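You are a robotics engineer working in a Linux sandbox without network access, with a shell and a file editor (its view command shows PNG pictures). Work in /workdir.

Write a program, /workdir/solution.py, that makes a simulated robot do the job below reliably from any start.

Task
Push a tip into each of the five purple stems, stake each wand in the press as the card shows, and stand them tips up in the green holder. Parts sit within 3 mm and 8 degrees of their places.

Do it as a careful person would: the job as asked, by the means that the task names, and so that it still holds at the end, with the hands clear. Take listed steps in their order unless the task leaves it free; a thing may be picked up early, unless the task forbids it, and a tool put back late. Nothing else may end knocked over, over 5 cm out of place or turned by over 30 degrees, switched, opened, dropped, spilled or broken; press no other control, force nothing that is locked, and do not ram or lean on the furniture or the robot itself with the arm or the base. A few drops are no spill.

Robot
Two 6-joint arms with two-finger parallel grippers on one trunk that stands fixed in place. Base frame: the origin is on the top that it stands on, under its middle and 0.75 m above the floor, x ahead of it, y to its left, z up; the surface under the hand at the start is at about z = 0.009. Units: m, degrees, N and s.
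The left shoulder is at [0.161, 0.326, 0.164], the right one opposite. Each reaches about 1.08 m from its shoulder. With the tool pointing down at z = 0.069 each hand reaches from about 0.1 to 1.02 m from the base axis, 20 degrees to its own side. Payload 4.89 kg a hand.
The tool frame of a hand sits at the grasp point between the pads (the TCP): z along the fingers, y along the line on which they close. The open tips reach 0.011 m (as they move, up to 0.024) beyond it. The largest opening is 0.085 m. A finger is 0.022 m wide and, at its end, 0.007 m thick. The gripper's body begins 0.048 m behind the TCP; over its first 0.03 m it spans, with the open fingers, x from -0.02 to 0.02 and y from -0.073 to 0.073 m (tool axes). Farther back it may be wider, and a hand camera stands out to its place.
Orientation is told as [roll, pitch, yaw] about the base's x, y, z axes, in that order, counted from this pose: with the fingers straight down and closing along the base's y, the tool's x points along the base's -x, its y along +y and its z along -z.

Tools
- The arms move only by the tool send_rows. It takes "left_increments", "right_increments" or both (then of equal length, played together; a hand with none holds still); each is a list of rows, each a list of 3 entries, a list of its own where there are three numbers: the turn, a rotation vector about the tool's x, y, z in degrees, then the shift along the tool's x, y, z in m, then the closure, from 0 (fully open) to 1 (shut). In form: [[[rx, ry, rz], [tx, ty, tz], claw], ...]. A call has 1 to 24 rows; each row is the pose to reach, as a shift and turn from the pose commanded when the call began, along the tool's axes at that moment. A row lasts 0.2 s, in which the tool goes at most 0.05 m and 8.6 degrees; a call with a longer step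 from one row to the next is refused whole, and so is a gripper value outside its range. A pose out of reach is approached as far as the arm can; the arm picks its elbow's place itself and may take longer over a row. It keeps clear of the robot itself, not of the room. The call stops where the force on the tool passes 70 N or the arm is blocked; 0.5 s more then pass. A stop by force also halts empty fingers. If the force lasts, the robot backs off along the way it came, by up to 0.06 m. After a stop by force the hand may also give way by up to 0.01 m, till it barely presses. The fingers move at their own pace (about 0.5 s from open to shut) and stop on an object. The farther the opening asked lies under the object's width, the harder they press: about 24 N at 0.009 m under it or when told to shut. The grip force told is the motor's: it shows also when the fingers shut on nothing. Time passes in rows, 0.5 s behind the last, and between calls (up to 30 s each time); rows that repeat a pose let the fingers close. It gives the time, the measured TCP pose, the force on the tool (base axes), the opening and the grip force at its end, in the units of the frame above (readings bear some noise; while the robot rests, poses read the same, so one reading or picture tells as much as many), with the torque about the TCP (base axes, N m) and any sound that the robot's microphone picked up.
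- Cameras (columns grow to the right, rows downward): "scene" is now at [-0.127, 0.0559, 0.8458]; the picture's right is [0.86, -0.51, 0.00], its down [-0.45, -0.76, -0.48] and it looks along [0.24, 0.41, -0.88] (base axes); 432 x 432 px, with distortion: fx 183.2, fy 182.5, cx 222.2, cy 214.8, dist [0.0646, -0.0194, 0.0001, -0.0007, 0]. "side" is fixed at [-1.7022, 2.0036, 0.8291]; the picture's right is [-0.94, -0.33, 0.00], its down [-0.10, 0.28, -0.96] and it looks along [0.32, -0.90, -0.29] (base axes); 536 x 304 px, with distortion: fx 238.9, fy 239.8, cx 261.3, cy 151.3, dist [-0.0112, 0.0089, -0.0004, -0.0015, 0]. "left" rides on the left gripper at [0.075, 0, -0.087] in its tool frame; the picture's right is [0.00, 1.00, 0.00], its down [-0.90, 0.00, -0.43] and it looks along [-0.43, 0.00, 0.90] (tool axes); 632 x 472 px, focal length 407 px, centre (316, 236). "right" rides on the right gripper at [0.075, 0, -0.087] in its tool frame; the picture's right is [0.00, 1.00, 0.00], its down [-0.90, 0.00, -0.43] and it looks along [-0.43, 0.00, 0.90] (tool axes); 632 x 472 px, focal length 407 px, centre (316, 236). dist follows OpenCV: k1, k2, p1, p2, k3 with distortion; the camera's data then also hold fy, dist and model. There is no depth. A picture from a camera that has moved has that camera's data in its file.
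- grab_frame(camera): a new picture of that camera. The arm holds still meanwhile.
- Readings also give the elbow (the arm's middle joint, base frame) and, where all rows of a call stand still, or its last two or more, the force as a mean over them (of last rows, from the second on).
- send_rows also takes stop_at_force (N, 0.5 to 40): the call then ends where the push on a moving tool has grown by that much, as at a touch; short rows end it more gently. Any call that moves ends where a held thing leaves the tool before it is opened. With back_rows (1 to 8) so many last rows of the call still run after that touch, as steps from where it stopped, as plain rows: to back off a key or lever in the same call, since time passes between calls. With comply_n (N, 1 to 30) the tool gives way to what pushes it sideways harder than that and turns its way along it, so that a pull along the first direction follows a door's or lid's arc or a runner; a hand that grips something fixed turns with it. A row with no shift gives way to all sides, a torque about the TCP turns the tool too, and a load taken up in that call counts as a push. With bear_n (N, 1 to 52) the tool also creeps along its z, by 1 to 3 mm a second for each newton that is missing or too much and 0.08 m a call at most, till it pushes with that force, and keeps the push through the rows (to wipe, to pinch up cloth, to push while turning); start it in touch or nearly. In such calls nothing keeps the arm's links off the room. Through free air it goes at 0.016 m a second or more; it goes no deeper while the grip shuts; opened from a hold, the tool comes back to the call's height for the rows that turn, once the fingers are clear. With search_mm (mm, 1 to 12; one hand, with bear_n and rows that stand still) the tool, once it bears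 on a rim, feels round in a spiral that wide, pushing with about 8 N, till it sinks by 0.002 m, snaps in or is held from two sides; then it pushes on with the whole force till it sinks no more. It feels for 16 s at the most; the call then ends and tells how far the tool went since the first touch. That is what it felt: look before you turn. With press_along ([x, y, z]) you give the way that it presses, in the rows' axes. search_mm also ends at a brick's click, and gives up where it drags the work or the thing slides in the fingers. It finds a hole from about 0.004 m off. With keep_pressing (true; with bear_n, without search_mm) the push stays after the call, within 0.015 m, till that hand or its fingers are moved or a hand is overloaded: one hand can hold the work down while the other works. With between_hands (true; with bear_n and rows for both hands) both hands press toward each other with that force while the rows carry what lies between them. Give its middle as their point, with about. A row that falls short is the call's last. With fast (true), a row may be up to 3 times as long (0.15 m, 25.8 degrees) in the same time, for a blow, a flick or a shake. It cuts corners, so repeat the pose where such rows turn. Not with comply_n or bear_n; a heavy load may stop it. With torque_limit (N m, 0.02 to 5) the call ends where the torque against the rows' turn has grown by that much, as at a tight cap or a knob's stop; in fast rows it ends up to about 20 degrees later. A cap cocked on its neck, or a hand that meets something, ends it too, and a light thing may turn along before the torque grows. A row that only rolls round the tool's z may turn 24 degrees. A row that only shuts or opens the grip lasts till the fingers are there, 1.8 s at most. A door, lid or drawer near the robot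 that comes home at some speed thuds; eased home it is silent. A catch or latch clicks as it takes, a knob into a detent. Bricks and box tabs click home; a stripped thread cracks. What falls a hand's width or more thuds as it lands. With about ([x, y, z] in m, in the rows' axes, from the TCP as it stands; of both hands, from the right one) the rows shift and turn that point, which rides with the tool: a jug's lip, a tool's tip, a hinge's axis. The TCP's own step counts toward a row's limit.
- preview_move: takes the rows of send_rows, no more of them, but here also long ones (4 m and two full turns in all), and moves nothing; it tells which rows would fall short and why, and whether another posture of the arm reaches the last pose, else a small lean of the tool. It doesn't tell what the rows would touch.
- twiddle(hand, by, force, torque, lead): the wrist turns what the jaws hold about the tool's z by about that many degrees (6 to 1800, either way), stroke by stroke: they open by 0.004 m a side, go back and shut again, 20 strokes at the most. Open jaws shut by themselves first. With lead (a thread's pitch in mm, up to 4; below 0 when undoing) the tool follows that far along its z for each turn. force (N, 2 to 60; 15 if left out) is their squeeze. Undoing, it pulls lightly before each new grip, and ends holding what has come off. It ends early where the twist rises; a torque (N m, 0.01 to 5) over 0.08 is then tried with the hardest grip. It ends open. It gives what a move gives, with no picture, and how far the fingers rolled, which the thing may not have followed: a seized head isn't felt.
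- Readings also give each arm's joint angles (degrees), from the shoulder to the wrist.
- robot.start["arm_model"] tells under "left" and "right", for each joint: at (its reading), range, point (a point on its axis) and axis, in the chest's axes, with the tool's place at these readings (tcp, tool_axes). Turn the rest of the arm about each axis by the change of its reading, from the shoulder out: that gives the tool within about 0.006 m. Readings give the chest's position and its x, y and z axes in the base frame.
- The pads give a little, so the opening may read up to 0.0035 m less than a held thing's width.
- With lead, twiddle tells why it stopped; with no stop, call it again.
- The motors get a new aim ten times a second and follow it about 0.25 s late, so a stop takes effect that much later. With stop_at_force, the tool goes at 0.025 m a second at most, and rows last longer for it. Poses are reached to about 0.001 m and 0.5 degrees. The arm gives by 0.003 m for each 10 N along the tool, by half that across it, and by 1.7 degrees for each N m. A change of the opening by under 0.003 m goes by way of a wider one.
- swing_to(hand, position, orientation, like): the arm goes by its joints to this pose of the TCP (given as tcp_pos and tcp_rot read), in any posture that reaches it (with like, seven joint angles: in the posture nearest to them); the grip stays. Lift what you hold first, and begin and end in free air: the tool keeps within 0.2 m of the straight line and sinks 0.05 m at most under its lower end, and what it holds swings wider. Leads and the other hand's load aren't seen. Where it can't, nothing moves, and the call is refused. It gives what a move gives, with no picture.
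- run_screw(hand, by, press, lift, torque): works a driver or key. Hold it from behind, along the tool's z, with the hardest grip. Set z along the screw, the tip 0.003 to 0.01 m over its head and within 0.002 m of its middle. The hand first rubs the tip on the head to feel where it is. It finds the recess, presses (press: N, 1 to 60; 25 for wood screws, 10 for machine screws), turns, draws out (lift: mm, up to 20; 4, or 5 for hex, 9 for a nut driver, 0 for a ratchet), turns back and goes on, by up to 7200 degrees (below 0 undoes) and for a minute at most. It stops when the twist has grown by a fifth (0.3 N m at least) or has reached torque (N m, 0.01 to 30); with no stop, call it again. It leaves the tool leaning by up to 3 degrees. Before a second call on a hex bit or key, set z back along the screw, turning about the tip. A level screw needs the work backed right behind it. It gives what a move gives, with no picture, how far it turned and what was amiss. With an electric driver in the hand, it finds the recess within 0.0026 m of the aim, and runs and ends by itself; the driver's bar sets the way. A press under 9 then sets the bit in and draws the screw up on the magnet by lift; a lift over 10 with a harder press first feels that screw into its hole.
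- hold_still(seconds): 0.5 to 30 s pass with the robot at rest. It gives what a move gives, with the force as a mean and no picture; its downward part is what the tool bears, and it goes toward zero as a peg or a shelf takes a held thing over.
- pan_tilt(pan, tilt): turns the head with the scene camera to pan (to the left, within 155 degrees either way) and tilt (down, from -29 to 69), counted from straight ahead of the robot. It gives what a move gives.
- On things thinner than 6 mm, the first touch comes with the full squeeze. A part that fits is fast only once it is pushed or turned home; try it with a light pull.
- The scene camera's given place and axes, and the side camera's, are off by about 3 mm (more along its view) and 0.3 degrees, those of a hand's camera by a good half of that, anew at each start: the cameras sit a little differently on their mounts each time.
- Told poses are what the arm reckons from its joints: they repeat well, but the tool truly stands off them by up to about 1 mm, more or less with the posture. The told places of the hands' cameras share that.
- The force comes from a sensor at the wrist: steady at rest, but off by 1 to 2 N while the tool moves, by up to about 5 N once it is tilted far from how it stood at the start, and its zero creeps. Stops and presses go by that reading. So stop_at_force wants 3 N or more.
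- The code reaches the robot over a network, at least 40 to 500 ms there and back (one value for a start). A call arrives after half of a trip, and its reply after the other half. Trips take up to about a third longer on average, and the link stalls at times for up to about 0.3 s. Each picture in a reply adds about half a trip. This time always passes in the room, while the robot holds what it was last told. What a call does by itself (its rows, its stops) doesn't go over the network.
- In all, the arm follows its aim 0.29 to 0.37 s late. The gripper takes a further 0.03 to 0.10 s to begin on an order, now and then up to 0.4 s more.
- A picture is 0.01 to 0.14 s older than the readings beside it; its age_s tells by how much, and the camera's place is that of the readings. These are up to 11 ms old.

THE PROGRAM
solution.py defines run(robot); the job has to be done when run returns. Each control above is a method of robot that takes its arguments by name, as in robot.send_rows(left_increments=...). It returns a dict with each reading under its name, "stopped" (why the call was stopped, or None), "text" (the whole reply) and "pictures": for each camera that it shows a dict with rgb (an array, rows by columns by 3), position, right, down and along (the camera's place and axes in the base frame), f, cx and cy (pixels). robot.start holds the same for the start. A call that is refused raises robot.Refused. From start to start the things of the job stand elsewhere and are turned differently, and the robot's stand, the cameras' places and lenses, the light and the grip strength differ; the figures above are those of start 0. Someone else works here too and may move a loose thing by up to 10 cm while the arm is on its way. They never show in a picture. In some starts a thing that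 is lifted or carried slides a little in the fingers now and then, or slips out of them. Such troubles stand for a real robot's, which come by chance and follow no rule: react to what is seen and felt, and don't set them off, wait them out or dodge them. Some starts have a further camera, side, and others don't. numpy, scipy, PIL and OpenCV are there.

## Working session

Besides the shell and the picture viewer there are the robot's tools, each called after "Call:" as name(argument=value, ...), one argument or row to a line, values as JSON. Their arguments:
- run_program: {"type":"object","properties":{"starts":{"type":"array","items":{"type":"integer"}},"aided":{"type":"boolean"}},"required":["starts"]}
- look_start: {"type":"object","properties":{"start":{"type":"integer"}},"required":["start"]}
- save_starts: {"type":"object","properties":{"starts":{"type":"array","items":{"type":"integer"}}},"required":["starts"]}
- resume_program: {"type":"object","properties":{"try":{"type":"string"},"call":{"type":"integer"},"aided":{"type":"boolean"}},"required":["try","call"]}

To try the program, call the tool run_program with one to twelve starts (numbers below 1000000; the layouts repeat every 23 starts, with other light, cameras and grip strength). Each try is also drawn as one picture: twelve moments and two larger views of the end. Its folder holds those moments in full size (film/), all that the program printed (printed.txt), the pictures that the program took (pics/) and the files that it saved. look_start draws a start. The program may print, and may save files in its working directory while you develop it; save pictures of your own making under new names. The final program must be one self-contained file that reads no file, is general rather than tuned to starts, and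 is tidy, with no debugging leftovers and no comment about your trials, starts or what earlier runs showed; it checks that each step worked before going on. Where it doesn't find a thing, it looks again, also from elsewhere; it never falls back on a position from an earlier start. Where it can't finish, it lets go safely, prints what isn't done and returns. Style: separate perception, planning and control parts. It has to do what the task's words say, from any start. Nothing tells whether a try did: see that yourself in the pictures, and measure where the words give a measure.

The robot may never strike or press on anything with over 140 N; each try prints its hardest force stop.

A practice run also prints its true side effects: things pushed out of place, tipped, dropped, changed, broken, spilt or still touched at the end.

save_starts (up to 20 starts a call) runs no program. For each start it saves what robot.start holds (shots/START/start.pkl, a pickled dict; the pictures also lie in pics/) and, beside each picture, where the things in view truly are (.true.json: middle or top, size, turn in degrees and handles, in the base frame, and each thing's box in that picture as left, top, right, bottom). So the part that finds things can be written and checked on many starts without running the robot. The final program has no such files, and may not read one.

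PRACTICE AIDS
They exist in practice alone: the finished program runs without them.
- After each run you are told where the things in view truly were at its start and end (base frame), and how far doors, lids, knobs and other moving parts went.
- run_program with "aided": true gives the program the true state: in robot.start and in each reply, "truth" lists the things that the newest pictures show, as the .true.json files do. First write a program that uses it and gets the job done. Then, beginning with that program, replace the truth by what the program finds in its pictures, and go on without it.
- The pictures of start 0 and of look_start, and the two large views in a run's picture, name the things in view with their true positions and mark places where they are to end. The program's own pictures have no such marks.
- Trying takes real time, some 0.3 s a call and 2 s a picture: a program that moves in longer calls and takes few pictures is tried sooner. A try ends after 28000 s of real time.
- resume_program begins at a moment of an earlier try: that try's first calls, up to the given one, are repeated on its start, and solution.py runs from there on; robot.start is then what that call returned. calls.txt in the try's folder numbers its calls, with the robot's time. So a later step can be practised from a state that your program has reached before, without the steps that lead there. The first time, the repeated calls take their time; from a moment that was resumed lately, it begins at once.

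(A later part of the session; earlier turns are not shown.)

```bash
cd /workdir; cat src/41_mover.py src/42_skills.py
```

```text
class Mover:
    """Moves the hand, with what it holds, among the things of the world, and takes its pictures."""

    def __init__(self, hand, world):
        self.hand, self.world = hand, world
        self.mount = CAMERA_MOUNT
        self.part = self.hold = None

    def planner(self, gap=None, caution=0.0):
        load = part_capsules(self.hold, self.part.length) if self.part else ()
        return Planner(self.world.arm, self.world.obstacles(self.part), self.hand.gap if gap is None else gap, load, caution)

    def check(self, stop=None):
        """Passes a touch on, and raises a setback if the part has left the fingers or the arm was blocked."""
        if self.part and (stop == "loss" or self.hand.gap < 0.0015):
            self.forget()
            raise Setback("the part slipped out of the fingers")
        if stop in ("block", "limit"):
            raise Setback("the arm was blocked")
        return stop == "touch"

    def forget(self):
        self.part.rod, self.part.lost = self.hold.moved(self.hand.pose), True
        self.part = self.hold = None

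    def reach(self, goal):
        """Goes to the pose if there is a free way to it; a wider one, if the robot finds it too near to itself."""
        for caution in (0, 0.006, 0.012):
            legs = self.planner(caution=caution).way(self.hand.aim, goal)
            stop = legs and self.hand.follow(legs, 0.022 if self.part else 0.035)
            if stop != "limit":
                self.check(stop)
                return bool(legs)
        return False

    def go(self, goal):
        if not self.reach(goal):
            raise Setback("there is no free way")

    def move(self, pose, **options):
        return self.check(self.hand.move(pose, **options))

    def rise(self, height, **options):
        return self.move(raised(self.hand.aim, height), **options)

    def lift(self, *rises):
        self.check(self.hand.send([raised(self.hand.aim, rise) for rise in rises]))

    def foot(self):
        """Where the lower end of the held part is."""
        return self.hand.pose.apply(self.hold.foot)

    def line_up(self, pose, tolerance):
        """Comes down to the pose, always in the same way, till the joints' friction is made up for."""
        goal = pose.apply(self.hold.foot)
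        for _ in range(4):
            start = pose.shifted((0.001, 0.001, 0.004))
            rows = spaced([self.hand.aim, start], 0.012, 4.0) + [start] + spaced([start, pose], 0.002, 4.0) + [pose]
            self.check(self.hand.send(rows))
            miss = goal - self.foot()
            log("   line", (miss * 1000).round(2))  # dev
            if norm(miss[:2]) < tolerance:
                break
            pose = pose.shifted(0.85 * miss)

    def look(self):
        picture = self.hand.robot.grab_frame(camera=self.hand.side)["pictures"][self.hand.side]
        view = View(picture, self.hand.pose, self.hand.gap)
        view.camera = view.tool * self.mount
        record(self, picture, view)  # dev
        return view

    def look_at(self, target, bearing, tilt, distance):
        """A list with one view of a point of the station, or an empty one where the arm finds no pose for it."""
        station = self.world.station
        poses = self.planner(FULL_GAP).lookouts(station.apply(target), bearing + station.rotvec()[2], tilt, distance)
        if not any(self.reach(pose) for pose in itertools.islice(poses, 5)):
            return []
        if self.hand.closure > 0:
            self.hand.grip(FULL_GAP)
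        return [self.look()]

    def glances(self):
        """Views from where the hand is, and then from a little way off."""
        start = self.hand.aim
        yield self.look()
        for shift in ((0, 0.03, -0.01), (0, -0.03, -0.01), (0, 0, -0.04), (-0.04, 0, -0.03)):
            pose = start.shifted(start.R @ shift)
            if self.planner().clearance(pose) > 0.005 and self.reach(pose):
                yield self.look()


class Surveyor:
    """Takes the views from which the station, the camera's mount and the parts are found."""

    # Each look is a point of the station, and the camera's bearing, tilt and distance from it.
    ROUND = [((0.08, 0.30, 0.02), 180, 25, 0.30), ((0.06, 0.29, 0.02), 135, 42, 0.21), ((0.03, 0.30, 0.02), 90, 25, 0.28),
             ((0.03, 0.30, 0.02), 0, 25, 0.27), ((0.05, 0.31, 0.02), -90, 25, 0.27)]
    GREEN = ((0.06, -0.285, 0.02), 90, 25, 0.22)

    def __init__(self, mover):
        self.mover, self.world = mover, mover.world
        self.swings = itertools.cycle((0, 40, -40, 110, -110))

    def survey(self):
        mover, world = self.mover, self.world
        green = mover.look_at(*self.GREEN)
        views = [view for look in self.ROUND for view in mover.look_at(*look)]
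        world.station = sight_station(green + views) or world.station
        rack = self._calibrate(views, green, world.rack("yellow"), 2.0)
        holder, support = fit_fixture(green, "green", world.rack("green"), (0.006, 0.001, 0.0002, 0.3),
                                      (20, 10, 4, 2)) if green else (None, 0)
        if support < 0.5:
            raise Setback("the green holder isn't to be seen")
        left = unit((rack.p - holder.p) * (1, 1, 0))
        self._calibrate(views, green, Pose(rack.p * (1, 1, 0), np.c_[np.cross(left, Z), left, Z]), 0.02)
        world.card = find_card(views, world.station) or world.card
        world.stems, world.tips = [], [Part(hole, TIP_LEN) for hole in world.holes("black")]
        self.update(views)

    def _calibrate(self, views, others, rack, turn_spread):
        mount, rack, support = calibrate(views, rack, turn_spread) if len(views) > 2 else (None, None, 0)
        if support < 0.6:
            raise Setback("the yellow rack isn't to be seen")
        log("calibrated", rack.p.round(4), round(support, 2), ((CAMERA_MOUNT.inverse() * mount).p * 1000).round(2))  # dev
        self.mover.mount, self.world.station = mount, rack * Pose(-RACK_Y["yellow"] * Y, np.eye(3))
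        for view in views + others:
            view.camera = view.tool * mount
        return rack

    def update(self, views):
        """Matches the stems and tips in these views with the known ones."""
        self._update_stems(views)
        self._update_tips(views)

    def _update_stems(self, views):
        """A known stem that doesn't show counts as moved only if one too many shows elsewhere."""
        world = self.world
        found = find_stems(views, world.card, any(part.length == WAND_LEN for part in world.stems))
        known = [part for part in world.stems if not part.lost]
        new = [rod for rod in found if all(norm(rod.at(CAP_LEN / 2) - part.rod.at(CAP_LEN / 2)) > CAP_R for part in known)]
        for part in self.absent(views, known)[:max(len(known) + len(new) - world.stem_count, 0)]:
            part.lost = True
        world.stems += [Part(rod, STEM_LEN) for rod in reclaim(world.stems, new)[:world.stem_count - len(world.stems)]]

    def absent(self, views, parts):
        """Those of the stems at whose places the views show no purple, the clearest case first."""
        shadows = [Shadow(view, self.world.card) for view in views]
        votes = {part: sum(shadow.vote(part.rod) for shadow in shadows) for part in parts}
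        return sorted((part for part in parts if votes[part] < -1.2), key=votes.get)

    def _update_tips(self, views):
        world = self.world

        def support(hole, unseen):
            return fit_tip(views, hole, (0.0003,) * 3 + (0.5,) * 3, RACK_TOP + 0.001)[1].support(unseen=unseen)

        for tip in world.tips:
            tip.lost |= world.stands_in(tip, "black") and support(tip.rod, 1) < 0.15
        if any(tip.lost for tip in world.tips):
            reclaim(world.tips, [hole for hole in world.free_holes("black") if support(hole, 0) > 0.6])
        if any(tip.lost for tip in world.tips):
            fixtures = Obstacles(world.station, world.card, world.body)
            reclaim(world.tips, [rod for rod in find_tips(views, world.body + world.capsules())
                                 if fixtures.distance(rod.at([0.018, TIP_LEN])).min() > 0.0005])

    def search(self):
        """Looks over the bench, beginning where a lost part was last, till all parts are known.
        Each search looks from other sides than the one before."""
        world, swing = self.world, next(self.swings)
        spots = list(lattice((-0.10, 0.04, 0.18), (0.37, 0.23, 0.07, -0.09, -0.25, -0.39), [0.01])) + list(
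            lattice([0.30], (-0.05, -0.25), [0.01]))
        last = [world.station.local(part.rod.foot) * (1, 1, 0) + 0.01 * Z for part in world.stems + world.tips if part.lost]
        first = last[0] if last else world.station.local(world.rack("yellow").p)
        for spot in last + sorted(spots, key=lambda spot: norm(spot - first)):
            if not world.all_known():
                self.update([view for bearing, tilt in ((0, 15), (70, 30), (-70, 30))
                             for view in self.mover.look_at(spot, bearing + swing, tilt, 0.24)])

    def inspect(self):
        """Looks whether the finished wands still stand in the green holder, and so takes the hand away from them."""
        views = [view for bearing in (60, 120) for view in self.mover.look_at(self.GREEN[0], bearing, 35, 0.28)]
        for part in self.absent(views, [part for part in self.world.stems if self.world.stands_in(part, "green")]):
            part.lost = True


class Handler:
    """Takes parts up and puts them in their places. Each step checks its outcome and raises a setback if it failed."""

    def __init__(self, mover):
        self.mover, self.hand, self.world = mover, mover.hand, mover.world

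    def see(self, part, rod):
        """Looks whether the stem is at this rod and notes where exactly. Gives the view."""
        for view in self.mover.glances():
            found = refit_stem(view, rod, part.length == WAND_LEN)
            part.rod, part.lost = found or rod, found is None
            if found:
                return view
        raise Setback("a stem isn't where it should be")

    def hover(self, part, transfer):
        """Brings the open fingers over the part and looks at it once more. Gives the pose in which to grip it."""
        mover, hand, opening, planned = self.mover, self.hand, transfer.grip.opening, part.rod
        if hand.gap > opening + 0.004:
            hand.grip(opening)
        above = raised(transfer.pick, HOVER)
        mover.go(above)
        if part.length == TIP_LEN:
            hand.grip(0, opening)
        else:
            if abs(hand.gap - opening) > 0.001:
                hand.grip(opening)
            self.see(part, planned)
        if norm(hand.aim.p - above.p) > 0.001:
            mover.go(above)
        return carried(transfer.pick, planned, part.rod)

    def pick(self, part, transfer):
        mover, hand, grip = self.mover, self.hand, transfer.grip
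        log("pick", self.world.station.local(part.rod.foot).round(3), part.rod.axis.round(2), gd(grip), "->", self.world.station.local(transfer.target.foot).round(3), round(transfer.cost, 2))  # dev
        part.failed_grips.append(transfer.pick)
        hand.heard = ""
        pose = self.hover(part, transfer)
        mover.move(raised(pose, 0.03))
        if mover.move(pose, step=0.005, rest=1, stop_at_force=5):
            log("   met", ((hand.pose.p - pose.p) * 1000).round(1), hand.force)  # dev
            if hand.pose.p[2] > pose.p[2] + 0.001:
                self.back_off(part, grip, "the fingers met something on their way down")
            mover.rise(0.0007, rest=1)
        if part.length == TIP_LEN and self.world.stands_in(part, "black"):
            hand.pinch(grip.width, grip.opening)
        else:
            hand.squeeze()
        log("   gap", hand.gap, ((hand.pose.p - pose.p) * 1000).round(2), hand.reading("grasp_force"))  # dev
        if not -0.002 < hand.gap - grip.width < 0.003:
            self.back_off(part, grip, "the fingers didn't get the part")
        meant, got = (part.rod.moved(tool.inverse()) for tool in (pose, hand.pose))
        mover.part, mover.hold = part, Rod(np.where(Y, meant.foot, got.foot), unit(np.where(Y, meant.axis, got.axis)))
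        planner = mover.planner()
        least = min(planner.load_room(hand.aim), 0) - 0.001
        mover.lift(*itertools.takewhile(lambda rise: planner.load_room(raised(hand.aim, rise)) > least,
                                        (0.002, 0.005, 0.009, 0.014, 0.022, 0.03)))
        part.failed_grips.pop()

    def back_off(self, part, grip, reason):
        if self.hand.gap < grip.opening - 0.003:
            self.hand.grip(grip.opening)
        self.mover.rise(HOVER)
        part.lost = True
        raise Setback(reason)

    def bring(self, transfer, height):
        """Carries the held stem to so far above its target and sees how it sits in the fingers. Gives the view."""
        mover = self.mover
        mover.go(raised(transfer.place, height))
        view = mover.look()
        mover.hold, slid = fit_held_stem(view, mover.hold, mover.part.length == WAND_LEN)
        if slid or abs(self.hand.gap - transfer.grip.width) > 0.003:
            raise Setback("the part has slid in the fingers")
        return view

    def placing_pose(self, transfer, target):
        """The pose near the planned one that puts the part on the target, as it now sits in the fingers."""
        pose = carried(transfer.place, self.mover.hold.moved(transfer.place), target, transfer.place.R[:, 1])
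        if min(self.mover.planner(transfer.grip.opening).rooms(pose)) < -0.0015:
            raise Setback("the part sits too badly in the fingers")
        return pose

    def release(self, opening):
        self.hand.grip(opening)
        self.mover.forget()
        self.mover.lift(0.004, 0.012, 0.024, 0.036, HOVER, HOVER, HOVER)

    def feel_in(self, pose, height, slack, offsets):
        """Lowers the part from this height to the pose, at one offset after another, till it gets within the slack."""
        mover, goal = self.mover, pose.apply(self.mover.hold.foot)
        for offset in offsets:
            mover.line_up(pose.shifted(height * Z + offset), 0.0006)
            touched = mover.move(self.hand.aim.shifted((goal - mover.foot()) * Z), step=0.001, stop_at_force=4)
            log("   down", touched, ((mover.foot() - goal) * 1000).round(2), self.hand.force)  # dev
            if not touched or mover.foot()[2] < goal[2] + slack or "snap" in self.hand.heard:
                return True
        return False

    def stand(self, part, transfer, colour):
        """Stands the stem or wand in a hole of the rack."""
        mover = self.mover
        hole = min(self.world.holes(colour), key=lambda rod: norm(rod.foot - transfer.target.foot))
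        self.pick(part, transfer)
        shift = fixture_shift(self.bring(transfer, 0.022), self.world.station, colour)
        target = Rod(transfer.target.foot + shift, Z)
        pose = self.placing_pose(transfer, target)
        rim = RACK_TOP - target.foot[2]
        if not self.feel_in(pose, rim + 0.002, rim - 0.003, probes(0.0012)):
            raise Setback("the cap doesn't go into the hole")
        self.release(transfer.grip.opening)
        self.see(part, hole)
        if not self.world.stands_in(part, colour):
            part.lost = True
            raise Setback("the cap doesn't sit in the hole")

    def lay_aside(self, part, transfer):
        """Lays the part on a clear spot; where it comes to rest is left to be seen."""
        self.pick(part, transfer)
        self.mover.go(raised(transfer.place, 0.022))
        self.mover.move(transfer.place, step=0.003, stop_at_force=4)
        self.release(transfer.grip.opening)

    def push_tip(self, tip, stem, transfer):
        """Pushes the tip fully home in the stem. It comes straight down from high up, as it may have slid in the fingers."""
        mover, hand = self.mover, self.hand
        self.pick(tip, transfer)
        mover.go(raised(transfer.place, 0.026))
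        self.see(stem, stem.rod)
        pose = self.placing_pose(transfer, Rod(stem.rod.at(STEM_LEN - SHANK_LEN), Z))
        mover.line_up(pose.shifted((SHANK_LEN + 0.014) * Z), 0.0005)
        entered = hand.aim.shifted(-(SHANK_LEN + 0.011) * Z)
        mover.move(hand.aim.shifted(-0.012 * Z), step=0.002, stop_at_force=4)
        mover.look()  # dev
        if "snap" not in hand.heard and not self.feel_in(pose.shifted(0.0025 * Z), 0.0055, 0.0015, probes(0.0009)):
            raise Setback("the tip doesn't go into the stem")
        touched = mover.move(hand.aim.shifted(-0.0075 * Z), step=0.0007, stop_at_force=10)
        log("   home", touched, ((hand.pose.p - pose.p) * 1000).round(2), hand.force, hand.heard)  # dev
        if "snap" not in hand.heard:
            self.push_harder(entered, transfer.grip)
        self.release(transfer.grip.opening)
        if "snap" not in hand.heard:
            raise Setback("the tip didn't snap home")
        self.world.tips.remove(tip)
        stem.length = WAND_LEN

    def push_harder(self, pose, grip):
        """Takes the tip that sticks in the stem anew, with the full squeeze, and pushes it on."""
        self.hand.grip(grip.opening)
        self.mover.move(pose, step=0.003, rest=1)
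        self.hand.squeeze()
        self.mover.check()
        touched = self.mover.move(pose.shifted(-0.010 * Z), step=0.0007, stop_at_force=15)
        log("   harder", touched, ((self.hand.pose.p - pose.p) * 1000).round(2), self.hand.force, self.hand.heard)  # dev

    def stake(self, wand, transfer):
        """Takes the wand through its one stroke. It is held meanwhile, as a loose one may jump out of the groove."""
        self.pick(wand, transfer)
        shift = fixture_shift(self.bring(transfer, HOVER), self.world.station, "press")
        self.bring(transfer, 0.014)
        press, groove = self.world.station.shifted(shift), self.world.groove()
        self.lay_in_groove(transfer, press, Rod(transfer.target.foot + shift, transfer.target.axis))
        self.slide_to_stop(Rod(groove.foot + shift, groove.axis))
        self.strike(wand, press)
        self.release(transfer.grip.opening)
        self.see(wand, groove)

    def lay_in_groove(self, transfer, press, target):
        """Lowers the wand into the left groove till the fingers are just above the trigger."""
        pose = self.placing_pose(transfer, target)
        pose = raised(pose, 0.0012 - height_over_trigger(press.inverse() * pose))
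        if not self.feel_in(pose, 0.007, 0.0015, [step * press.R[:, 1] for step in (0, -0.0008, 0.0008, -0.0016, 0.0016)]):
            raise Setback("the wand doesn't go into the groove")

    def slide_to_stop(self, groove):
        """Slides the wand forward till its tip is felt to bear on the stop, just where it should."""
        mover, hand, rest = self.mover, self.hand, self.hand.force
        short = (groove.foot - mover.foot()) @ groove.axis
        for step in [(short + 0.0008) * groove.axis - 0.001 * Z] + [0.0006 * groove.axis] * 6:
            mover.move(hand.aim.shifted(step), step=0.0007, rest=1, stop_at_force=12)
            log("   stop", ((mover.foot() - groove.foot) * 1000).round(2), (hand.force - rest).round(1))  # dev
            if (rest - hand.force) @ groove.axis > 3.5 and -0.001 < (mover.foot() - groove.foot) @ groove.axis < 0.003:
                return
        raise Setback("the tip doesn't meet the stop")

    def strike(self, wand, press):
        """Presses the trigger with the fingers till it clicks, and lets it up again."""
        mover, hand, start = self.mover, self.hand, self.hand.aim
        height, hand.heard = height_over_trigger(press.inverse() * hand.pose), ""
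        for depth in np.arange(0.0022, 0.007, 0.0006):
            mover.move(raised(start, -height - depth), step=0.0007, stop_at_force=15)
            log("   strike", round(depth * 1000, 1), round(1000 * height_over_trigger(press.inverse() * hand.pose), 1), hand.force, hand.heard, live(hand.reply, press))  # dev
            if "click" in hand.heard or hand.force[2] > 20:
                break
        wand.staked = "click" in hand.heard or height_over_trigger(press.inverse() * hand.pose) < -0.0013
        mover.move(raised(start, 0.0005 - height).shifted(-0.0008 * press.R[:, 0]), step=0.001, rest=1)
        if not wand.staked:
            raise Setback("the trigger doesn't go down")

    def put_down(self):
        """Sets whatever is held down gently, on a clear spot if one can be reached."""
        mover, hand = self.mover, self.hand
        poses = self.world.setting_down(mover.planner(hand.gap + 0.010), hand.aim, mover.part, mover.hold)
        if not any(mover.reach(pose) for pose in itertools.islice(poses, 6)):
            print("No clear spot is within reach; the part is set down where it is.")
        depth = mover.hold.moved(hand.aim).at(np.array([0, mover.part.length]))[:, 2].min() + 0.005
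        hand.shift(-depth * Z, step=0.002, stop_at_force=4)
        self.release(min(hand.gap + 0.010, FULL_GAP))
```

```bash
cd /workdir; cat src/50_job.py; cat t_plan.py; cat lib.py; cat build.py; cat dev.py; cat drop.py; cat mkres.py; cat resume.py
```

```text
# ======================================================================
# The job
# ======================================================================

class Job:
    PATIENCE, MOST_STEPS = 7, 80

    def __init__(self, robot):
        self.robot = robot
        self.hand, self.spare = Hand(robot, "left"), Hand(robot, "right")
        self.world = self.mover = self.surveyor = self.handler = None

    def park_spare_hand(self):
        """Takes the right hand out of the way. Gives capsules round that arm and the trunk."""
        start, spare = self.robot.start, self.spare
        base = np.array(start["arm_model"]["right"]["point"][0]) + start["chest position"]
        up = Pose(np.r_[spare.aim.p[:2], 0.40], spare.aim.R)
        spare.follow([[spare.aim, up], [up, Pose(np.r_[base[:2] + (0.32, -0.10), 0.40], up.R)]])
        head, tcp = np.array(start["pictures"]["scene"]["position"]), spare.pose.p
        return [(np.zeros(3), 0.2 * Z, 0.06), (-0.06 * X, head * (1, 0, 1), 0.07), (base * (1, 1, 0), base, 0.07),
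                (base, base + 0.16 * unit(np.cross(Z, tcp - base)), 0.09), (tcp, tcp + 0.25 * Z, 0.1),
                (spare.reading("elbow"), tcp + 0.25 * Z, 0.1)]

    def sightings(self):
        """Rough poses of the station: from where the head looks now, and then with the head turned."""
        for pan in (None, 45, 0, 80, -40):
            if pan is not None:
                self.robot.pan_tilt(pan=pan, tilt=58)
            station = sight_station([View(self.robot.grab_frame(camera=name)["pictures"][name])
                                     for name in (("scene",) if pan is None else ("scene", "left"))])
            if station:
                yield station

    def prepare(self):
        start = self.robot.start
        arm, body = ArmModel(start["arm_model"]["left"], np.array(start["chest position"])), self.park_spare_hand()
        for station in self.sightings():
            self.world = World(arm, station, body)
            self.mover = Mover(self.hand, self.world)
            self.surveyor, self.handler = Surveyor(self.mover), Handler(self.mover)
            with contextlib.suppress(Setback):
                return self.surveyor.survey()
        raise Setback("the press and its racks aren't to be seen")

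    def attempt(self, part, step, *details):
        """Does one step for the part. Then, also after a setback, the hand is empty and all parts are looked for."""
        try:
            step(part, *details)
        except (Setback, self.robot.Refused) as setback:
            print(f"Setback: {setback}.")
            part.setbacks += 1
        self.let_go()
        self.find_parts()

    def let_go(self):
        with contextlib.suppress(Setback):
            if self.mover and self.mover.part:
                self.handler.put_down()

    def find_parts(self):
        """Searches, twice if need be, for the parts whose places aren't known; then goes on without them."""
        for _ in range(2):
            with contextlib.suppress(Setback):
                self.surveyor.search()
        self.world.give_up_lost()

    def waiting(self, condition):
        return [part for part in self.world.stems if part.setbacks < self.PATIENCE and condition(part)]

    def carry_out(self, part, transfer, colour):
        if transfer is None:
            part.lost = True
            raise Setback("no grip reaches a stem")
        if transfer.frees:
            self.handler.lay_aside(part, transfer)
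        else:
            self.handler.stand(part, transfer, colour)

    def stand(self, part, colour, holes):
        world, start, goal = self.world, self.hand.aim, self.world.standing(holes)
        self.carry_out(part, world.plan(start, part, goal) or world.plan_freeing(start, part, goal), colour)

    def fit_tip(self, stem):
        world, goal = self.world, self.world.tipping(stem)
        tips = sorted(world.tips, key=lambda tip: (len(tip.failed_grips), world.stands_in(tip, "black"),
                                                   norm(tip.rod.foot - stem.rod.foot)))
        for plan, tip in itertools.product((world.plan, world.plan_freeing), tips):
            transfer = plan(self.hand.aim, tip, goal)
            if transfer:
                return self.handler.lay_aside(tip, transfer) if transfer.frees else self.handler.push_tip(tip, stem, transfer)
        for tip in tips:
            tip.lost = True
        raise Setback("no tip is within reach")

    def advance_wand(self, wand):
        """Takes a wand one step on: into the press and through its stroke, or into the green holder."""
        world = self.world
        if wand.staked:
            return self.stand(wand, "green", world.free_holes("green", wand))
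        if any(world.in_press(part.rod) for part in world.stems if part is not wand):
            raise Setback("another wand lies in the press")
        transfer = world.plan(self.hand.aim, wand, world.laying())
        if transfer is None:
            return self.stand(wand, "yellow", world.free_holes("yellow")[::-1])
        return self.handler.stake(wand, transfer)

    def step(self):
        """Does the next step of the job. Tells whether there was one."""
        world = self.world
        loose = self.waiting(lambda part: part.length == STEM_LEN and not world.stands_in(part, "yellow"))
        bare = self.waiting(lambda part: part.length == STEM_LEN and world.tips)
        wands = self.waiting(lambda part: part.length == WAND_LEN and not (part.staked and world.stands_in(part, "green")))
        if loose:
            part, transfer = world.plan_racking(self.hand.aim, loose)
            self.attempt(part, self.carry_out, transfer, "yellow")
        elif bare:
            self.attempt(min(bare, key=lambda part: norm(part.rod.foot - world.arm.base)), self.fit_tip)
        elif wands:
            self.attempt(max(wands, key=lambda part: (world.in_press(part.rod), not world.stands_in(part, "yellow"),
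                                                      norm(part.rod.foot - world.arm.base))), self.advance_wand)
        return bool(loose or bare or wands)

    def work(self):
        self.find_parts()
        for _ in range(self.MOST_STEPS):
            if not self.step():
                self.surveyor.inspect()
                if self.world.all_known():
                    return
                self.find_parts()

    def report(self):
        stems = self.world.stems if self.world else []
        done = sum(part.staked and self.world.stands_in(part, "green") for part in stems)
        if done == WANDS:
            print("All five wands are staked and stand in the green holder.")
        else:
            tipped, staked = sum(part.length == WAND_LEN for part in stems), sum(part.staked for part in stems)
            print(f"Not done: of five stems, {WANDS - tipped} lack a tip, {WANDS - staked} aren't staked "
                  f"and {WANDS - done} don't stand in the green holder.")


def run(robot):
    job = Job(robot)
    try:
        job.prepare()
        job.work()
    except (Setback, robot.Refused) as trouble:
        print(f"Stopping: {trouble}.")
        job.let_go()
    job.report()
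from lib import *
import sys
A=ArmModel(pickle.load(open('shots/0/start.pkl','rb'))['arm_model']['left'],np.array([0,0,0.164]))
BODY=pickle.load(open('runs/020_start4/v007.pkl','rb'))['body']
exec(open('gd.py').read())
def desc(W,t): return 'NONE' if t is None else '%s/c%.1f/h%d'%(gd(t.grip),t.cost,round((W.station.local(t.target.foot)[0]+0.024)/0.042))
FAIL=[]
class Sim:
    def __init__(s,W): s.W=W;s.cur=Pose(np.array([0.35,0.6,0.3]),TOOL_DOWN);s.out=[]
    def do(s,p,t):
        W=s.W;s.out.append(('FREE ' if t and t.frees else '')+desc(W,t))
        if t is None: return
        P=Planner(A,W.obstacles(),t.grip.opening)
        if not P.way(s.cur,raised(t.pick,HOVER)): s.out.append('NOWAY1');FAIL.append((P,s.cur,raised(t.pick,HOVER)))
        P=Planner(A,W.obstacles(p),t.grip.width,part_capsules(p.rod.moved(t.pick.inverse()),p.length))
        if not P.way(raised(t.pick,0.03),raised(t.place,0.03)): s.out.append('NOWAY2');FAIL.append((P,raised(t.pick,0.03),raised(t.place,0.03)))
        s.cur=raised(t.place,HOVER);p.rod=Rod(t.target.foot-0.001*Z,t.target.axis)
def sim(W,rest=True):
    S=Sim(W);do=S.do;out=S.out;W.tips=[Part(h,TIP_LEN) for h in W.holes('black')]
    def seat(p,c): p.rod=min(W.holes(c),key=lambda h:norm(h.foot-p.rod.foot))
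    t0=time.time()
    for _ in range(9):
        loose=[p for p in W.stems if not W.stands_in(p,'yellow')]
        if not loose: break
        p,t=W.plan_racking(S.cur,loose);do(p,t)
        if t and t.frees: continue
        if t: seat(p,'yellow')
        else: out.append('%s%s'%(W.station.local(p.rod.foot).round(3),p.rod.axis.round(2)));p.rod=W.free_holes('yellow',p)[0]
    out.append('%.0fs'%(time.time()-t0))
    if not rest: return ' '.join(out)
    t0=time.time();out.append('\n  tips');W.stems.sort(key=lambda p:p.rod.foot[0])
    for p,tip in list(zip(W.stems,W.tips)):
        do(tip,W.plan(S.cur,tip,W.tipping(p)));W.tips.remove(tip);p.length=WAND_LEN
    out.append('%.0fs\n  wands'%(time.time()-t0));t0=time.time()
    for p in W.stems[::-1]:
        t=W.plan(S.cur,p,W.laying())
        if t is None:
            out.append('MOVE');do(p,W.plan(S.cur,p,W.standing(W.free_holes('yellow')[::-1])));seat(p,'yellow');t=W.plan(S.cur,p,W.laying())
        do(p,t);p.rod=W.groove();do(p,W.plan(S.cur,p,W.standing(W.free_holes('green',p))));seat(p,'green');out.append('|')
    return ' '.join(out)+' %.0fs'%(time.time()-t0)
def w2():
    s,c,st=pickle.load(open('w2.pkl','rb'));W=World(A,Pose(*s),BODY);W.card=Pose(*c);W.stems=[Part(Rod(*r),STEM_LEN) for r in st];return W
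def empty(y):
    W=World(A,Pose(np.array([0.25,y,0]),np.eye(3)),BODY);W.card=W.station*level_pose((0.25,0.225,0,0));return W
def scatter(seed,y0=None,lying=0.4):
    g=np.random.default_rng(seed);y=g.choice([0.07,0.07,0.37,0.42,0.47,0.52]);W=empty(y0 or y)
    W.card=W.station*level_pose((0.25+g.uniform(-0.03,0.03),0.225+g.uniform(-0.015,0.01),0,g.uniform(-5,5)))
    while len(W.stems)<5:
        c=W.station.apply((g.uniform(-0.11,0.22),g.uniform(0.19,0.42),0));a=heading(g.uniform(0,360))
        r=Rod(c-0.027*a+CAP_R*Z,a) if g.random()<lying else Rod(c,Z)
        ob=W.obstacles();ob.boxes=ob.boxes[ob.boxes[:,5]>0];S=capsule_spheres(part_capsules(r,STEM_LEN))
        if min((ob.distance(S[:,:3]*(1,1,0)+z*Z)-0.009).min() for z in (0.001,0.02,0.04,0.06,0.08))>0.002 and norm((S[:,:3]-A.base)[:,:2]).min()>0.095 and W.station.local(r.at(0.01))[1]<0.415: W.stems.append(Part(r,STEM_LEN))
    return W
if __name__=='__main__':
    for s in range(int(sys.argv[1]),int(sys.argv[2])):
        W=scatter(s);o=sim(W,False)
        if 'NO' in o or 'FREE' in o: print(s,W.station.p[1],o,flush=True)
import glob,re,pickle,time
exec(''.join(open(f).read() for f in sorted(glob.glob('/workdir/src/*.py'))))
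def log(*a): pass
np.set_printoptions(precision=4,suppress=True,linewidth=170)
def loadviews(f):
    out={}
    for v in pickle.load(open(f,'rb')):
        V=View(v['picture'],Pose(*v['tool']),v['gap']);V.told=V.camera;V.camera=V.tool*CAMERA_MOUNT;V.truth=v.get('truth');out[v['name']]=V
    return out
def calib(V):
    vs=[V[k] for k in 'abcde'];S=sight_station(vs[:2])
    m,rack,sup=calibrate(vs,S*Pose(RACK_Y['yellow']*Y,np.eye(3)),2)
    V['g'].camera=V['g'].tool*m
    g,_=fit_fixture([V['g']],'green',rack*Pose(-0.57*Y,np.eye(3)),(0.006,0.001,0.0002,0.3),(20,10,4,2))
    y=unit((rack.p-g.p)*(1,1,0));rack=Pose(rack.p*(1,1,0),np.c_[np.cross(y,Z),y,Z])
    m,rack,sup=calibrate(vs,rack,0.02)
    for v in V.values(): v.camera=v.tool*m
    return m,rack
def loadv(f):
    d=pickle.load(open(f,'rb'));d['picture']['rgb']=cv2.imdecode(d['png'],1)
    V=View(d['picture'],Pose(*d['tool']),d['gap']);V.camera=V.tool*Pose(*d['mount']);V.truth=d['truth'];V.d=d
    V.hold=d['hold'] and Rod(*d['hold']);V.station=Pose(*d['station']);V.card=Pose(*d['card']);return V
def loadw(V):
    A=ArmModel(pickle.load(open('/workdir/shots/0/start.pkl','rb'))['arm_model']['left'],np.array([0,0,0.164]))
    W=World(A,V.station,V.d['body']);W.card=V.card
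    W.stems=[Part(Rod(*p[0]),*p[1:]) for p in V.d['stems']];W.tips=[Part(Rod(*p[0]),*p[1:]) for p in V.d['tips']];return W
exec(open('/workdir/gd.py').read())
import sys,glob
src=''.join(open(f).read() for f in sorted(glob.glob('/workdir/src/*.py')))
if len(sys.argv)>1:
    src+=''.join('\n'+open(f).read() for f in sys.argv[1:])
else:
    src=''.join(l for l in src.splitlines(True) if not l.rstrip().endswith('# dev'))
    src=src.rstrip()+'\n'
open('/workdir/solution.py','w').write(src);compile(src,'solution.py','exec');print(src.count('\n'),'lines')
import pickle,time,traceback
np.set_printoptions(suppress=True)
_LOG=open('log.txt','w');_TR=open('trace.txt','w');_N=[0];_R=[None]
def log(*a):
    print('%6.1f'%(_R[0].clock if _R[0] else 0),*a,file=_LOG,flush=True)
class _Tap:
    def __init__(s,robot): s.r=robot;s.start=robot.start;s.Refused=robot.Refused;s.truth=None;s.clock=0;s.n=0
    def __getattr__(s,k):
        f=getattr(s.r,k)
        def call(**kw):
            r=f(**kw);s.n+=1;s.clock=r.get('clock',s.clock)
            if k=='grab_frame': s.truth=r.get('truth')
            elif 'left_tcp_pos' in r: print(s.n,s.clock,len(kw.get('left_increments',[])),(np.array(r['left_tcp_pos'])*1000).round(1),r['left_tcp_rot'],r['left_force'],r['left_finger_gap'],r['left_grasp_force'],(r['stopped'] or '')[:70],*[l for l in r['text'].splitlines() if l.startswith('heard')],file=_TR,flush=True)
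            if 'heard' in r['text'] and 'thud' in r['text']: log('THUD')
            return r
        return call
def record(mover,picture,view):
    tap=_R[0];w=mover.world;R=lambda r:None if r is None else (r.foot,r.axis)
    d=dict(picture={k:v for k,v in picture.items() if k!='rgb'},png=cv2.imencode('.png',picture['rgb'])[1],tool=(view.tool.p,view.tool.R),gap=view.gap,mount=(mover.mount.p,mover.mount.R),truth=tap.truth,hold=R(mover.hold),
      length=mover.part and mover.part.length,station=(w.station.p,w.station.R),card=(w.card.p,w.card.R),body=w.body,
      stems=[(R(p.rod),p.length,p.staked,p.lost) for p in w.stems],tips=[(R(p.rod),p.length,False,p.lost) for p in w.tips])
    pickle.dump(d,open('v%03d.pkl'%tap.n,'wb'))
    o=''
    if tap.truth:
        if mover.part:
            tip=mover.part.length==TIP_LEN;c=mover.hold.moved(view.tool).at(0.014 if tip else 0.027)
            ts=[t for t in tap.truth if t['name']==('doe foot tip' if tip else 'purple stem')]
            if ts:
                t=min(ts,key=lambda t:norm(t['centre']-c));e=(t['centre']-c)*1000
                if norm(e)<25: o+=' TRUE held off %s tilt %s/%.0f%s'%(e.round(1),t.get('tilt'),mover.hold.moved(view.tool).lean,' SLIDE' if norm(e)>2 else '')
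        o+=''.join(' %s=%s'%(t['name'][:5],t['now']) for t in tap.truth if t.get('moves')=='slides' and t['now']>0.0005)
    log('  view',tap.n,o)
_run=run
def run(robot):
    import builtins
    _R[0]=_Tap(robot);p=builtins.print
    def pr(*a,**k):
        p(*a,**k)
        if 'file' not in k: log('PRINT',*a)
    globals()['print']=pr
    try: _run(_R[0])
    except Exception: log(traceback.format_exc());raise
def live(r,press):
    o=''
    for t in r.get('truth') or []:
        if t['name']=='purple stem' and abs(t['centre'][1]-press.p[1])<0.1: o+=' w%s t%s'%(np.round((np.array(t['centre'])-(0.25,round(press.p[1],2),0))*1000).astype(int),t.get('tilt'))
        if t.get('moves')=='slides': o+=' %s=%.1f'%(t['name'][0],t['now']*1000)
    return o
def gd(g):
    R=g.tool.R;e=g.tool.apply(finger_reach(g.width)*Z)*1000
    if abs(R[2,1])>0.9: return 'end%d%+d'%(g.width*1000,e[0])
    return 's%d@%d%+d'%(round(np.degrees(np.arctan2(R[2,0],-R[2,2]))),round(e[2]),round(-e[1]))+('C' if g.width>0.01 else '')+('n' if g.opening<0.014 else '')
# dev: deliberate drops in mid-carry, to test the recovery
DROP=dict(stem=2,tip=2,wand=3);_P=dict(stem=0.4,tip=0.45,wand=0.35);_G=[None]
_reach=Mover.reach
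def reach(self,goal):
    if _G[0] is None: _G[0]=np.random.default_rng(int(self.world.card.p[0]*1e7))
    g=_G[0];h=self.hand
    if self.part:
        k={TIP_LEN:'tip',STEM_LEN:'stem',WAND_LEN:'wand'}[self.part.length]
        if DROP[k]>0 and norm((goal.p-h.aim.p)[:2])>0.045 and g.random()<_P[k]:
            legs=self.planner().way(h.aim,goal)
            if legs:
                DROP[k]-=1;self.part.setbacks-=1
                P=[pose for leg in legs for pose in spaced(leg,0.022,8.0,eased=True)];n=g.integers(1,len(P))
                self.check(h.send(P[:max(n-4,0)]));P=P[max(n-4,0):n+2]+[P[min(n+1,len(P)-1)]]*2;c=1-min(h.gap+0.004,0.085)/FULL_GAP
                rows=[[s.rotvec().tolist(),s.p.tolist(),h.closure if i<len(P)-4 else c] for i,s in enumerate(h.aim.inverse()*p for p in P)]
                h.reply=h.robot.send_rows(left_increments=rows);h.closure=c;h.aim=h.pose if h.reply['stopped'] else P[-1]
                log('DROP',k,self.world.station.local(self.foot()).round(3));self.check('loss')
    return _reach(self,goal)
Mover.reach=reach
# usage: python3 mkres.py runs/X/vNNN.pkl [python code run after load]  -> builds dev solution that starts from that state
import sys,os
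open('resume.py','w').write('''
def _prepare(self):
    d=pickle.load(open(%r,'rb'))
    A=ArmModel(pickle.load(open('/workdir/shots/0/start.pkl','rb'))['arm_model']['left'],np.array([0,0,0.164]))
    W=self.world=World(A,Pose(*d['station']),d['body']);W.card=Pose(*d['card'])
    W.stems=[Part(Rod(*p[0]),*p[1:]) for p in d['stems']];W.tips=[Part(Rod(*p[0]),*p[1:]) for p in d['tips']]
    self.mover=Mover(self.hand,W);self.mover.mount=Pose(*d['mount'])
    self.surveyor,self.handler=Surveyor(self.mover),Handler(self.mover)
    %s
Job.prepare=_prepare
'''%(os.path.abspath(sys.argv[1]),sys.argv[2] if len(sys.argv)>2 else ''))
os.system('python3 build.py dev.py resume.py '+' '.join(sys.argv[3:]))

def _prepare(self):
    d=pickle.load(open('/workdir/runs/039_start7/v324.pkl','rb'))
    A=ArmModel(pickle.load(open('/workdir/shots/0/start.pkl','rb'))['arm_model']['left'],np.array([0,0,0.164]))
    W=self.world=World(A,Pose(*d['station']),d['body']);W.card=Pose(*d['card'])
    W.stems=[Part(Rod(*p[0]),*p[1:]) for p in d['stems']];W.tips=[Part(Rod(*p[0]),*p[1:]) for p in d['tips']]
    self.mover=Mover(self.hand,W);self.mover.mount=Pose(*d['mount'])
    self.surveyor,self.handler=Surveyor(self.mover),Handler(self.mover)
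    restake(self,3)
Job.prepare=_prepare
```

```bash
cd /workdir; ./lg.sh runs/039_start2 | head -40; ls runs/039_start2 | head -30; cat ov.py; cat lg.sh
```

```text
 50.8 calibrated [0.25 0.3547 0.0001] 0.97 [-1.18 1.16 0.99]
 50.8 calibrated [0.25 0.3548 0.0001] 0.97 [-1.16 1.18 1. ]
 50.8 stem? [0.2889 0.2968 0.009 ] [0.95 0.31 0. ] 0.98 [1. 1. 1. 1. 1.]
 50.8 stem? [0.33 0.2848 0.0004] [0. 0. 1.] 0.99 [1. 1. 1. 1. 1.]
 50.8 stem? [0.3588 0.4653 0.0091] [0.03 1. 0. ] 0.98 [1. 0.9 0.9 1. 1. ]
 50.8 stem? [0.267 0.454 0.0003] [0. 0. 1.] 0.89 [1. 0.3 1. 0.9 0.8]
 50.8 stem? [0.1798 0.3444 0.0087] [-0.95 -0.3 0. ] 1.0 [0. 0.7 1. 1. 1. ]
 50.8 pick [0.109 0.396 0.009] [0.03 1. 0. ] s-45@36-1 -> [0.144 0.285 0.012] 0.67
 68.9 refit [0.06 0.22 0. ] [0.99 1. 1. ] 123
 74.1 gap 0.0056 [-0.39 -0.4 0.1 ] 26.1
 82.0 view 27 TRUE held off [ 0.4 0.3 -0.7] tilt 0/0
 82.0 held 0.78 0.78 [0. 0. 0.] 0.0
 82.0 shift yellow [-0.61 1.11 0. ] 1.0
 84.4 line [ 0.08 0.61 -0.15]
 86.4 line [ 0.18 -0.39 0.15]
 88.1 down True [ 0.42 -0.11 7.4 ] [ 1.4 -0.7 1.2]
 90.2 line [ 0.12 0.21 -0.25]
 91.9 down True [ 0.99 -0.24 7.26] [ 1.4 -1.2 1.3]
 94.0 line [0.28 0.21 0.15]
 95.7 down True [-0.13 1.37 8.23] [0.9 0. 2.1]
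 97.7 line [ 0.64 -0.19 0.05]
 99.8 line [-0.46 0.61 0.35]
 101.8 line [ 0.44 -0.89 -0.25]
 103.9 line [-0.36 -0.19 0.15]
 105.6 down True [-0.34 -0.19 7.96] [ 1.9 -0.9 1.3]
 107.7 line [ 0.64 0.51 -0.35]
 109.7 line [-0.56 -0.89 0.65]
 111.8 line [ 0.24 0.21 -0.65]
 113.4 down True [-1.43 -0.83 8.03] [ 1.6 -0.1 2.1]
 115.5 line [ 0.18 -0.39 -0.25]
 117.3 down True [ 0.32 -0.91 7. ] [ 1.2 -0.3 0.5]
 119.4 line [ 0.42 -0.09 -0.05]
 122.3 down False [ 0.92 -0.61 0.4 ] [ 0.6 -0.4 0.7]
 125.8 refit [-0.76 1.31 0. ] [1. 1. 1.] 93
 125.8 pick [0.017 0.384 0. ] [0. 0. 1.] s-15@36+1 -> [-0.024 0.285 0.012] 0.59
 137.6 refit [-0.44 -0.01 0. ] [0.99 1. 1. ] 68
 142.8 gap 0.0052 [-0.1 0.4 0.22] 26.2
 149.3 view 58 TRUE held off [ 0.5 -0.2 -0.3] tilt 0/0
 149.3 held 0.73 0.73 [0. 0. 0.] 0.0
 149.3 shift yellow [-0.24 0.17 0. ] 0.94
calls.txt
film
film.png
log.txt
pics
printed.txt
solution.py
trace.txt
v007.pkl
v009.pkl
v011.pkl
v013.pkl
v016.pkl
v018.pkl
v021.pkl
v027.pkl
v050.pkl
v052.pkl
v058.pkl
v063.pkl
v065.pkl
v071.pkl
v077.pkl
v079.pkl
v086.pkl
v100.pkl
v104.pkl
v106.pkl
v108.pkl
v110.pkl
from lib import *
def crop(V,P,size=(120,160),sc=3,rods=(),solids=None,fit=None):
    c=V.project(np.array(P));im=cv2.getRectSubPix(V.rgb[:,:,::-1].copy(),size,tuple(c))
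    im=cv2.resize(im,None,fx=sc,fy=sc,interpolation=cv2.INTER_CUBIC)
    to=lambda p:tuple(np.round((p-c+(np.array(size)-1)/2+0.5)*sc-0.5).astype(int).tolist())
    for r in rods:
        for p in outline(V,solids or STEM_SOLIDS,V.camera.inverse()*rod_frame(r))[1]: cv2.circle(im,to(p),1,(0,255,0),-1)
    if fit:
        for p,t in zip(fit[0][0][2],fit[2]):
            if t>0: cv2.circle(im,to(p),1,(0,0,255),-1)
    return im[::-1,::-1]
def wire(V,P,size=(300,240),sc=2,draw=True):
    c=V.project(np.array(P));im=cv2.getRectSubPix(V.rgb[:,:,::-1].copy(),size,tuple(c));im=cv2.resize(im,None,fx=sc,fy=sc,interpolation=cv2.INTER_CUBIC)
    to=lambda p:tuple(np.round((V.project(p)-c+(np.array(size)-1)/2+0.5)*sc-0.5).clip(-9999,9999).astype(int).tolist())
    ob=Obstacles(V.station,V.card)
    for b in ob.boxes if draw else []:
        if np.ptp(b[2:4])>0.5: continue
        C=lattice(b[0:2],b[2:4],b[4:6])
        for i,j in itertools.combinations(range(8),2):
            if (C[i]!=C[j]).sum()==1 and min(V.camera.local(V.station.apply(C[[i,j]]))[:,2])>0.02: cv2.line(im,to(V.station.apply(C[i])),to(V.station.apply(C[j])),(0,255,0),1)
    for a,b in zip(ob.capsules.starts,ob.capsules.ends) if draw else []: cv2.line(im,to(a),to(b),(0,0,255),1)
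    return im
def showing(r,P,n=3,lo=0):
    out=[]
    for f in sorted(glob.glob('/workdir/runs/%s/v*.pkl'%r)):
        if int(f[-7:-4])<lo: continue
        V=loadv(f);px=V.project(np.array([P]))
        if in_sight(V,px,50)[0] and V.gap>0.07: out.append((norm(V.camera.p-P),f,V))
    return [v for _,f,v in sorted(out,key=lambda x:x[0])[:n]]
sed -e 's/np.float64//g' -e 's/Grip(slant=\([-0-9]*\).*rolls=([^)]*))/s\1/' -e 's/  */ /g' $1/log.txt | grep -v 'view [0-9]* $' | cut -c1-130
```

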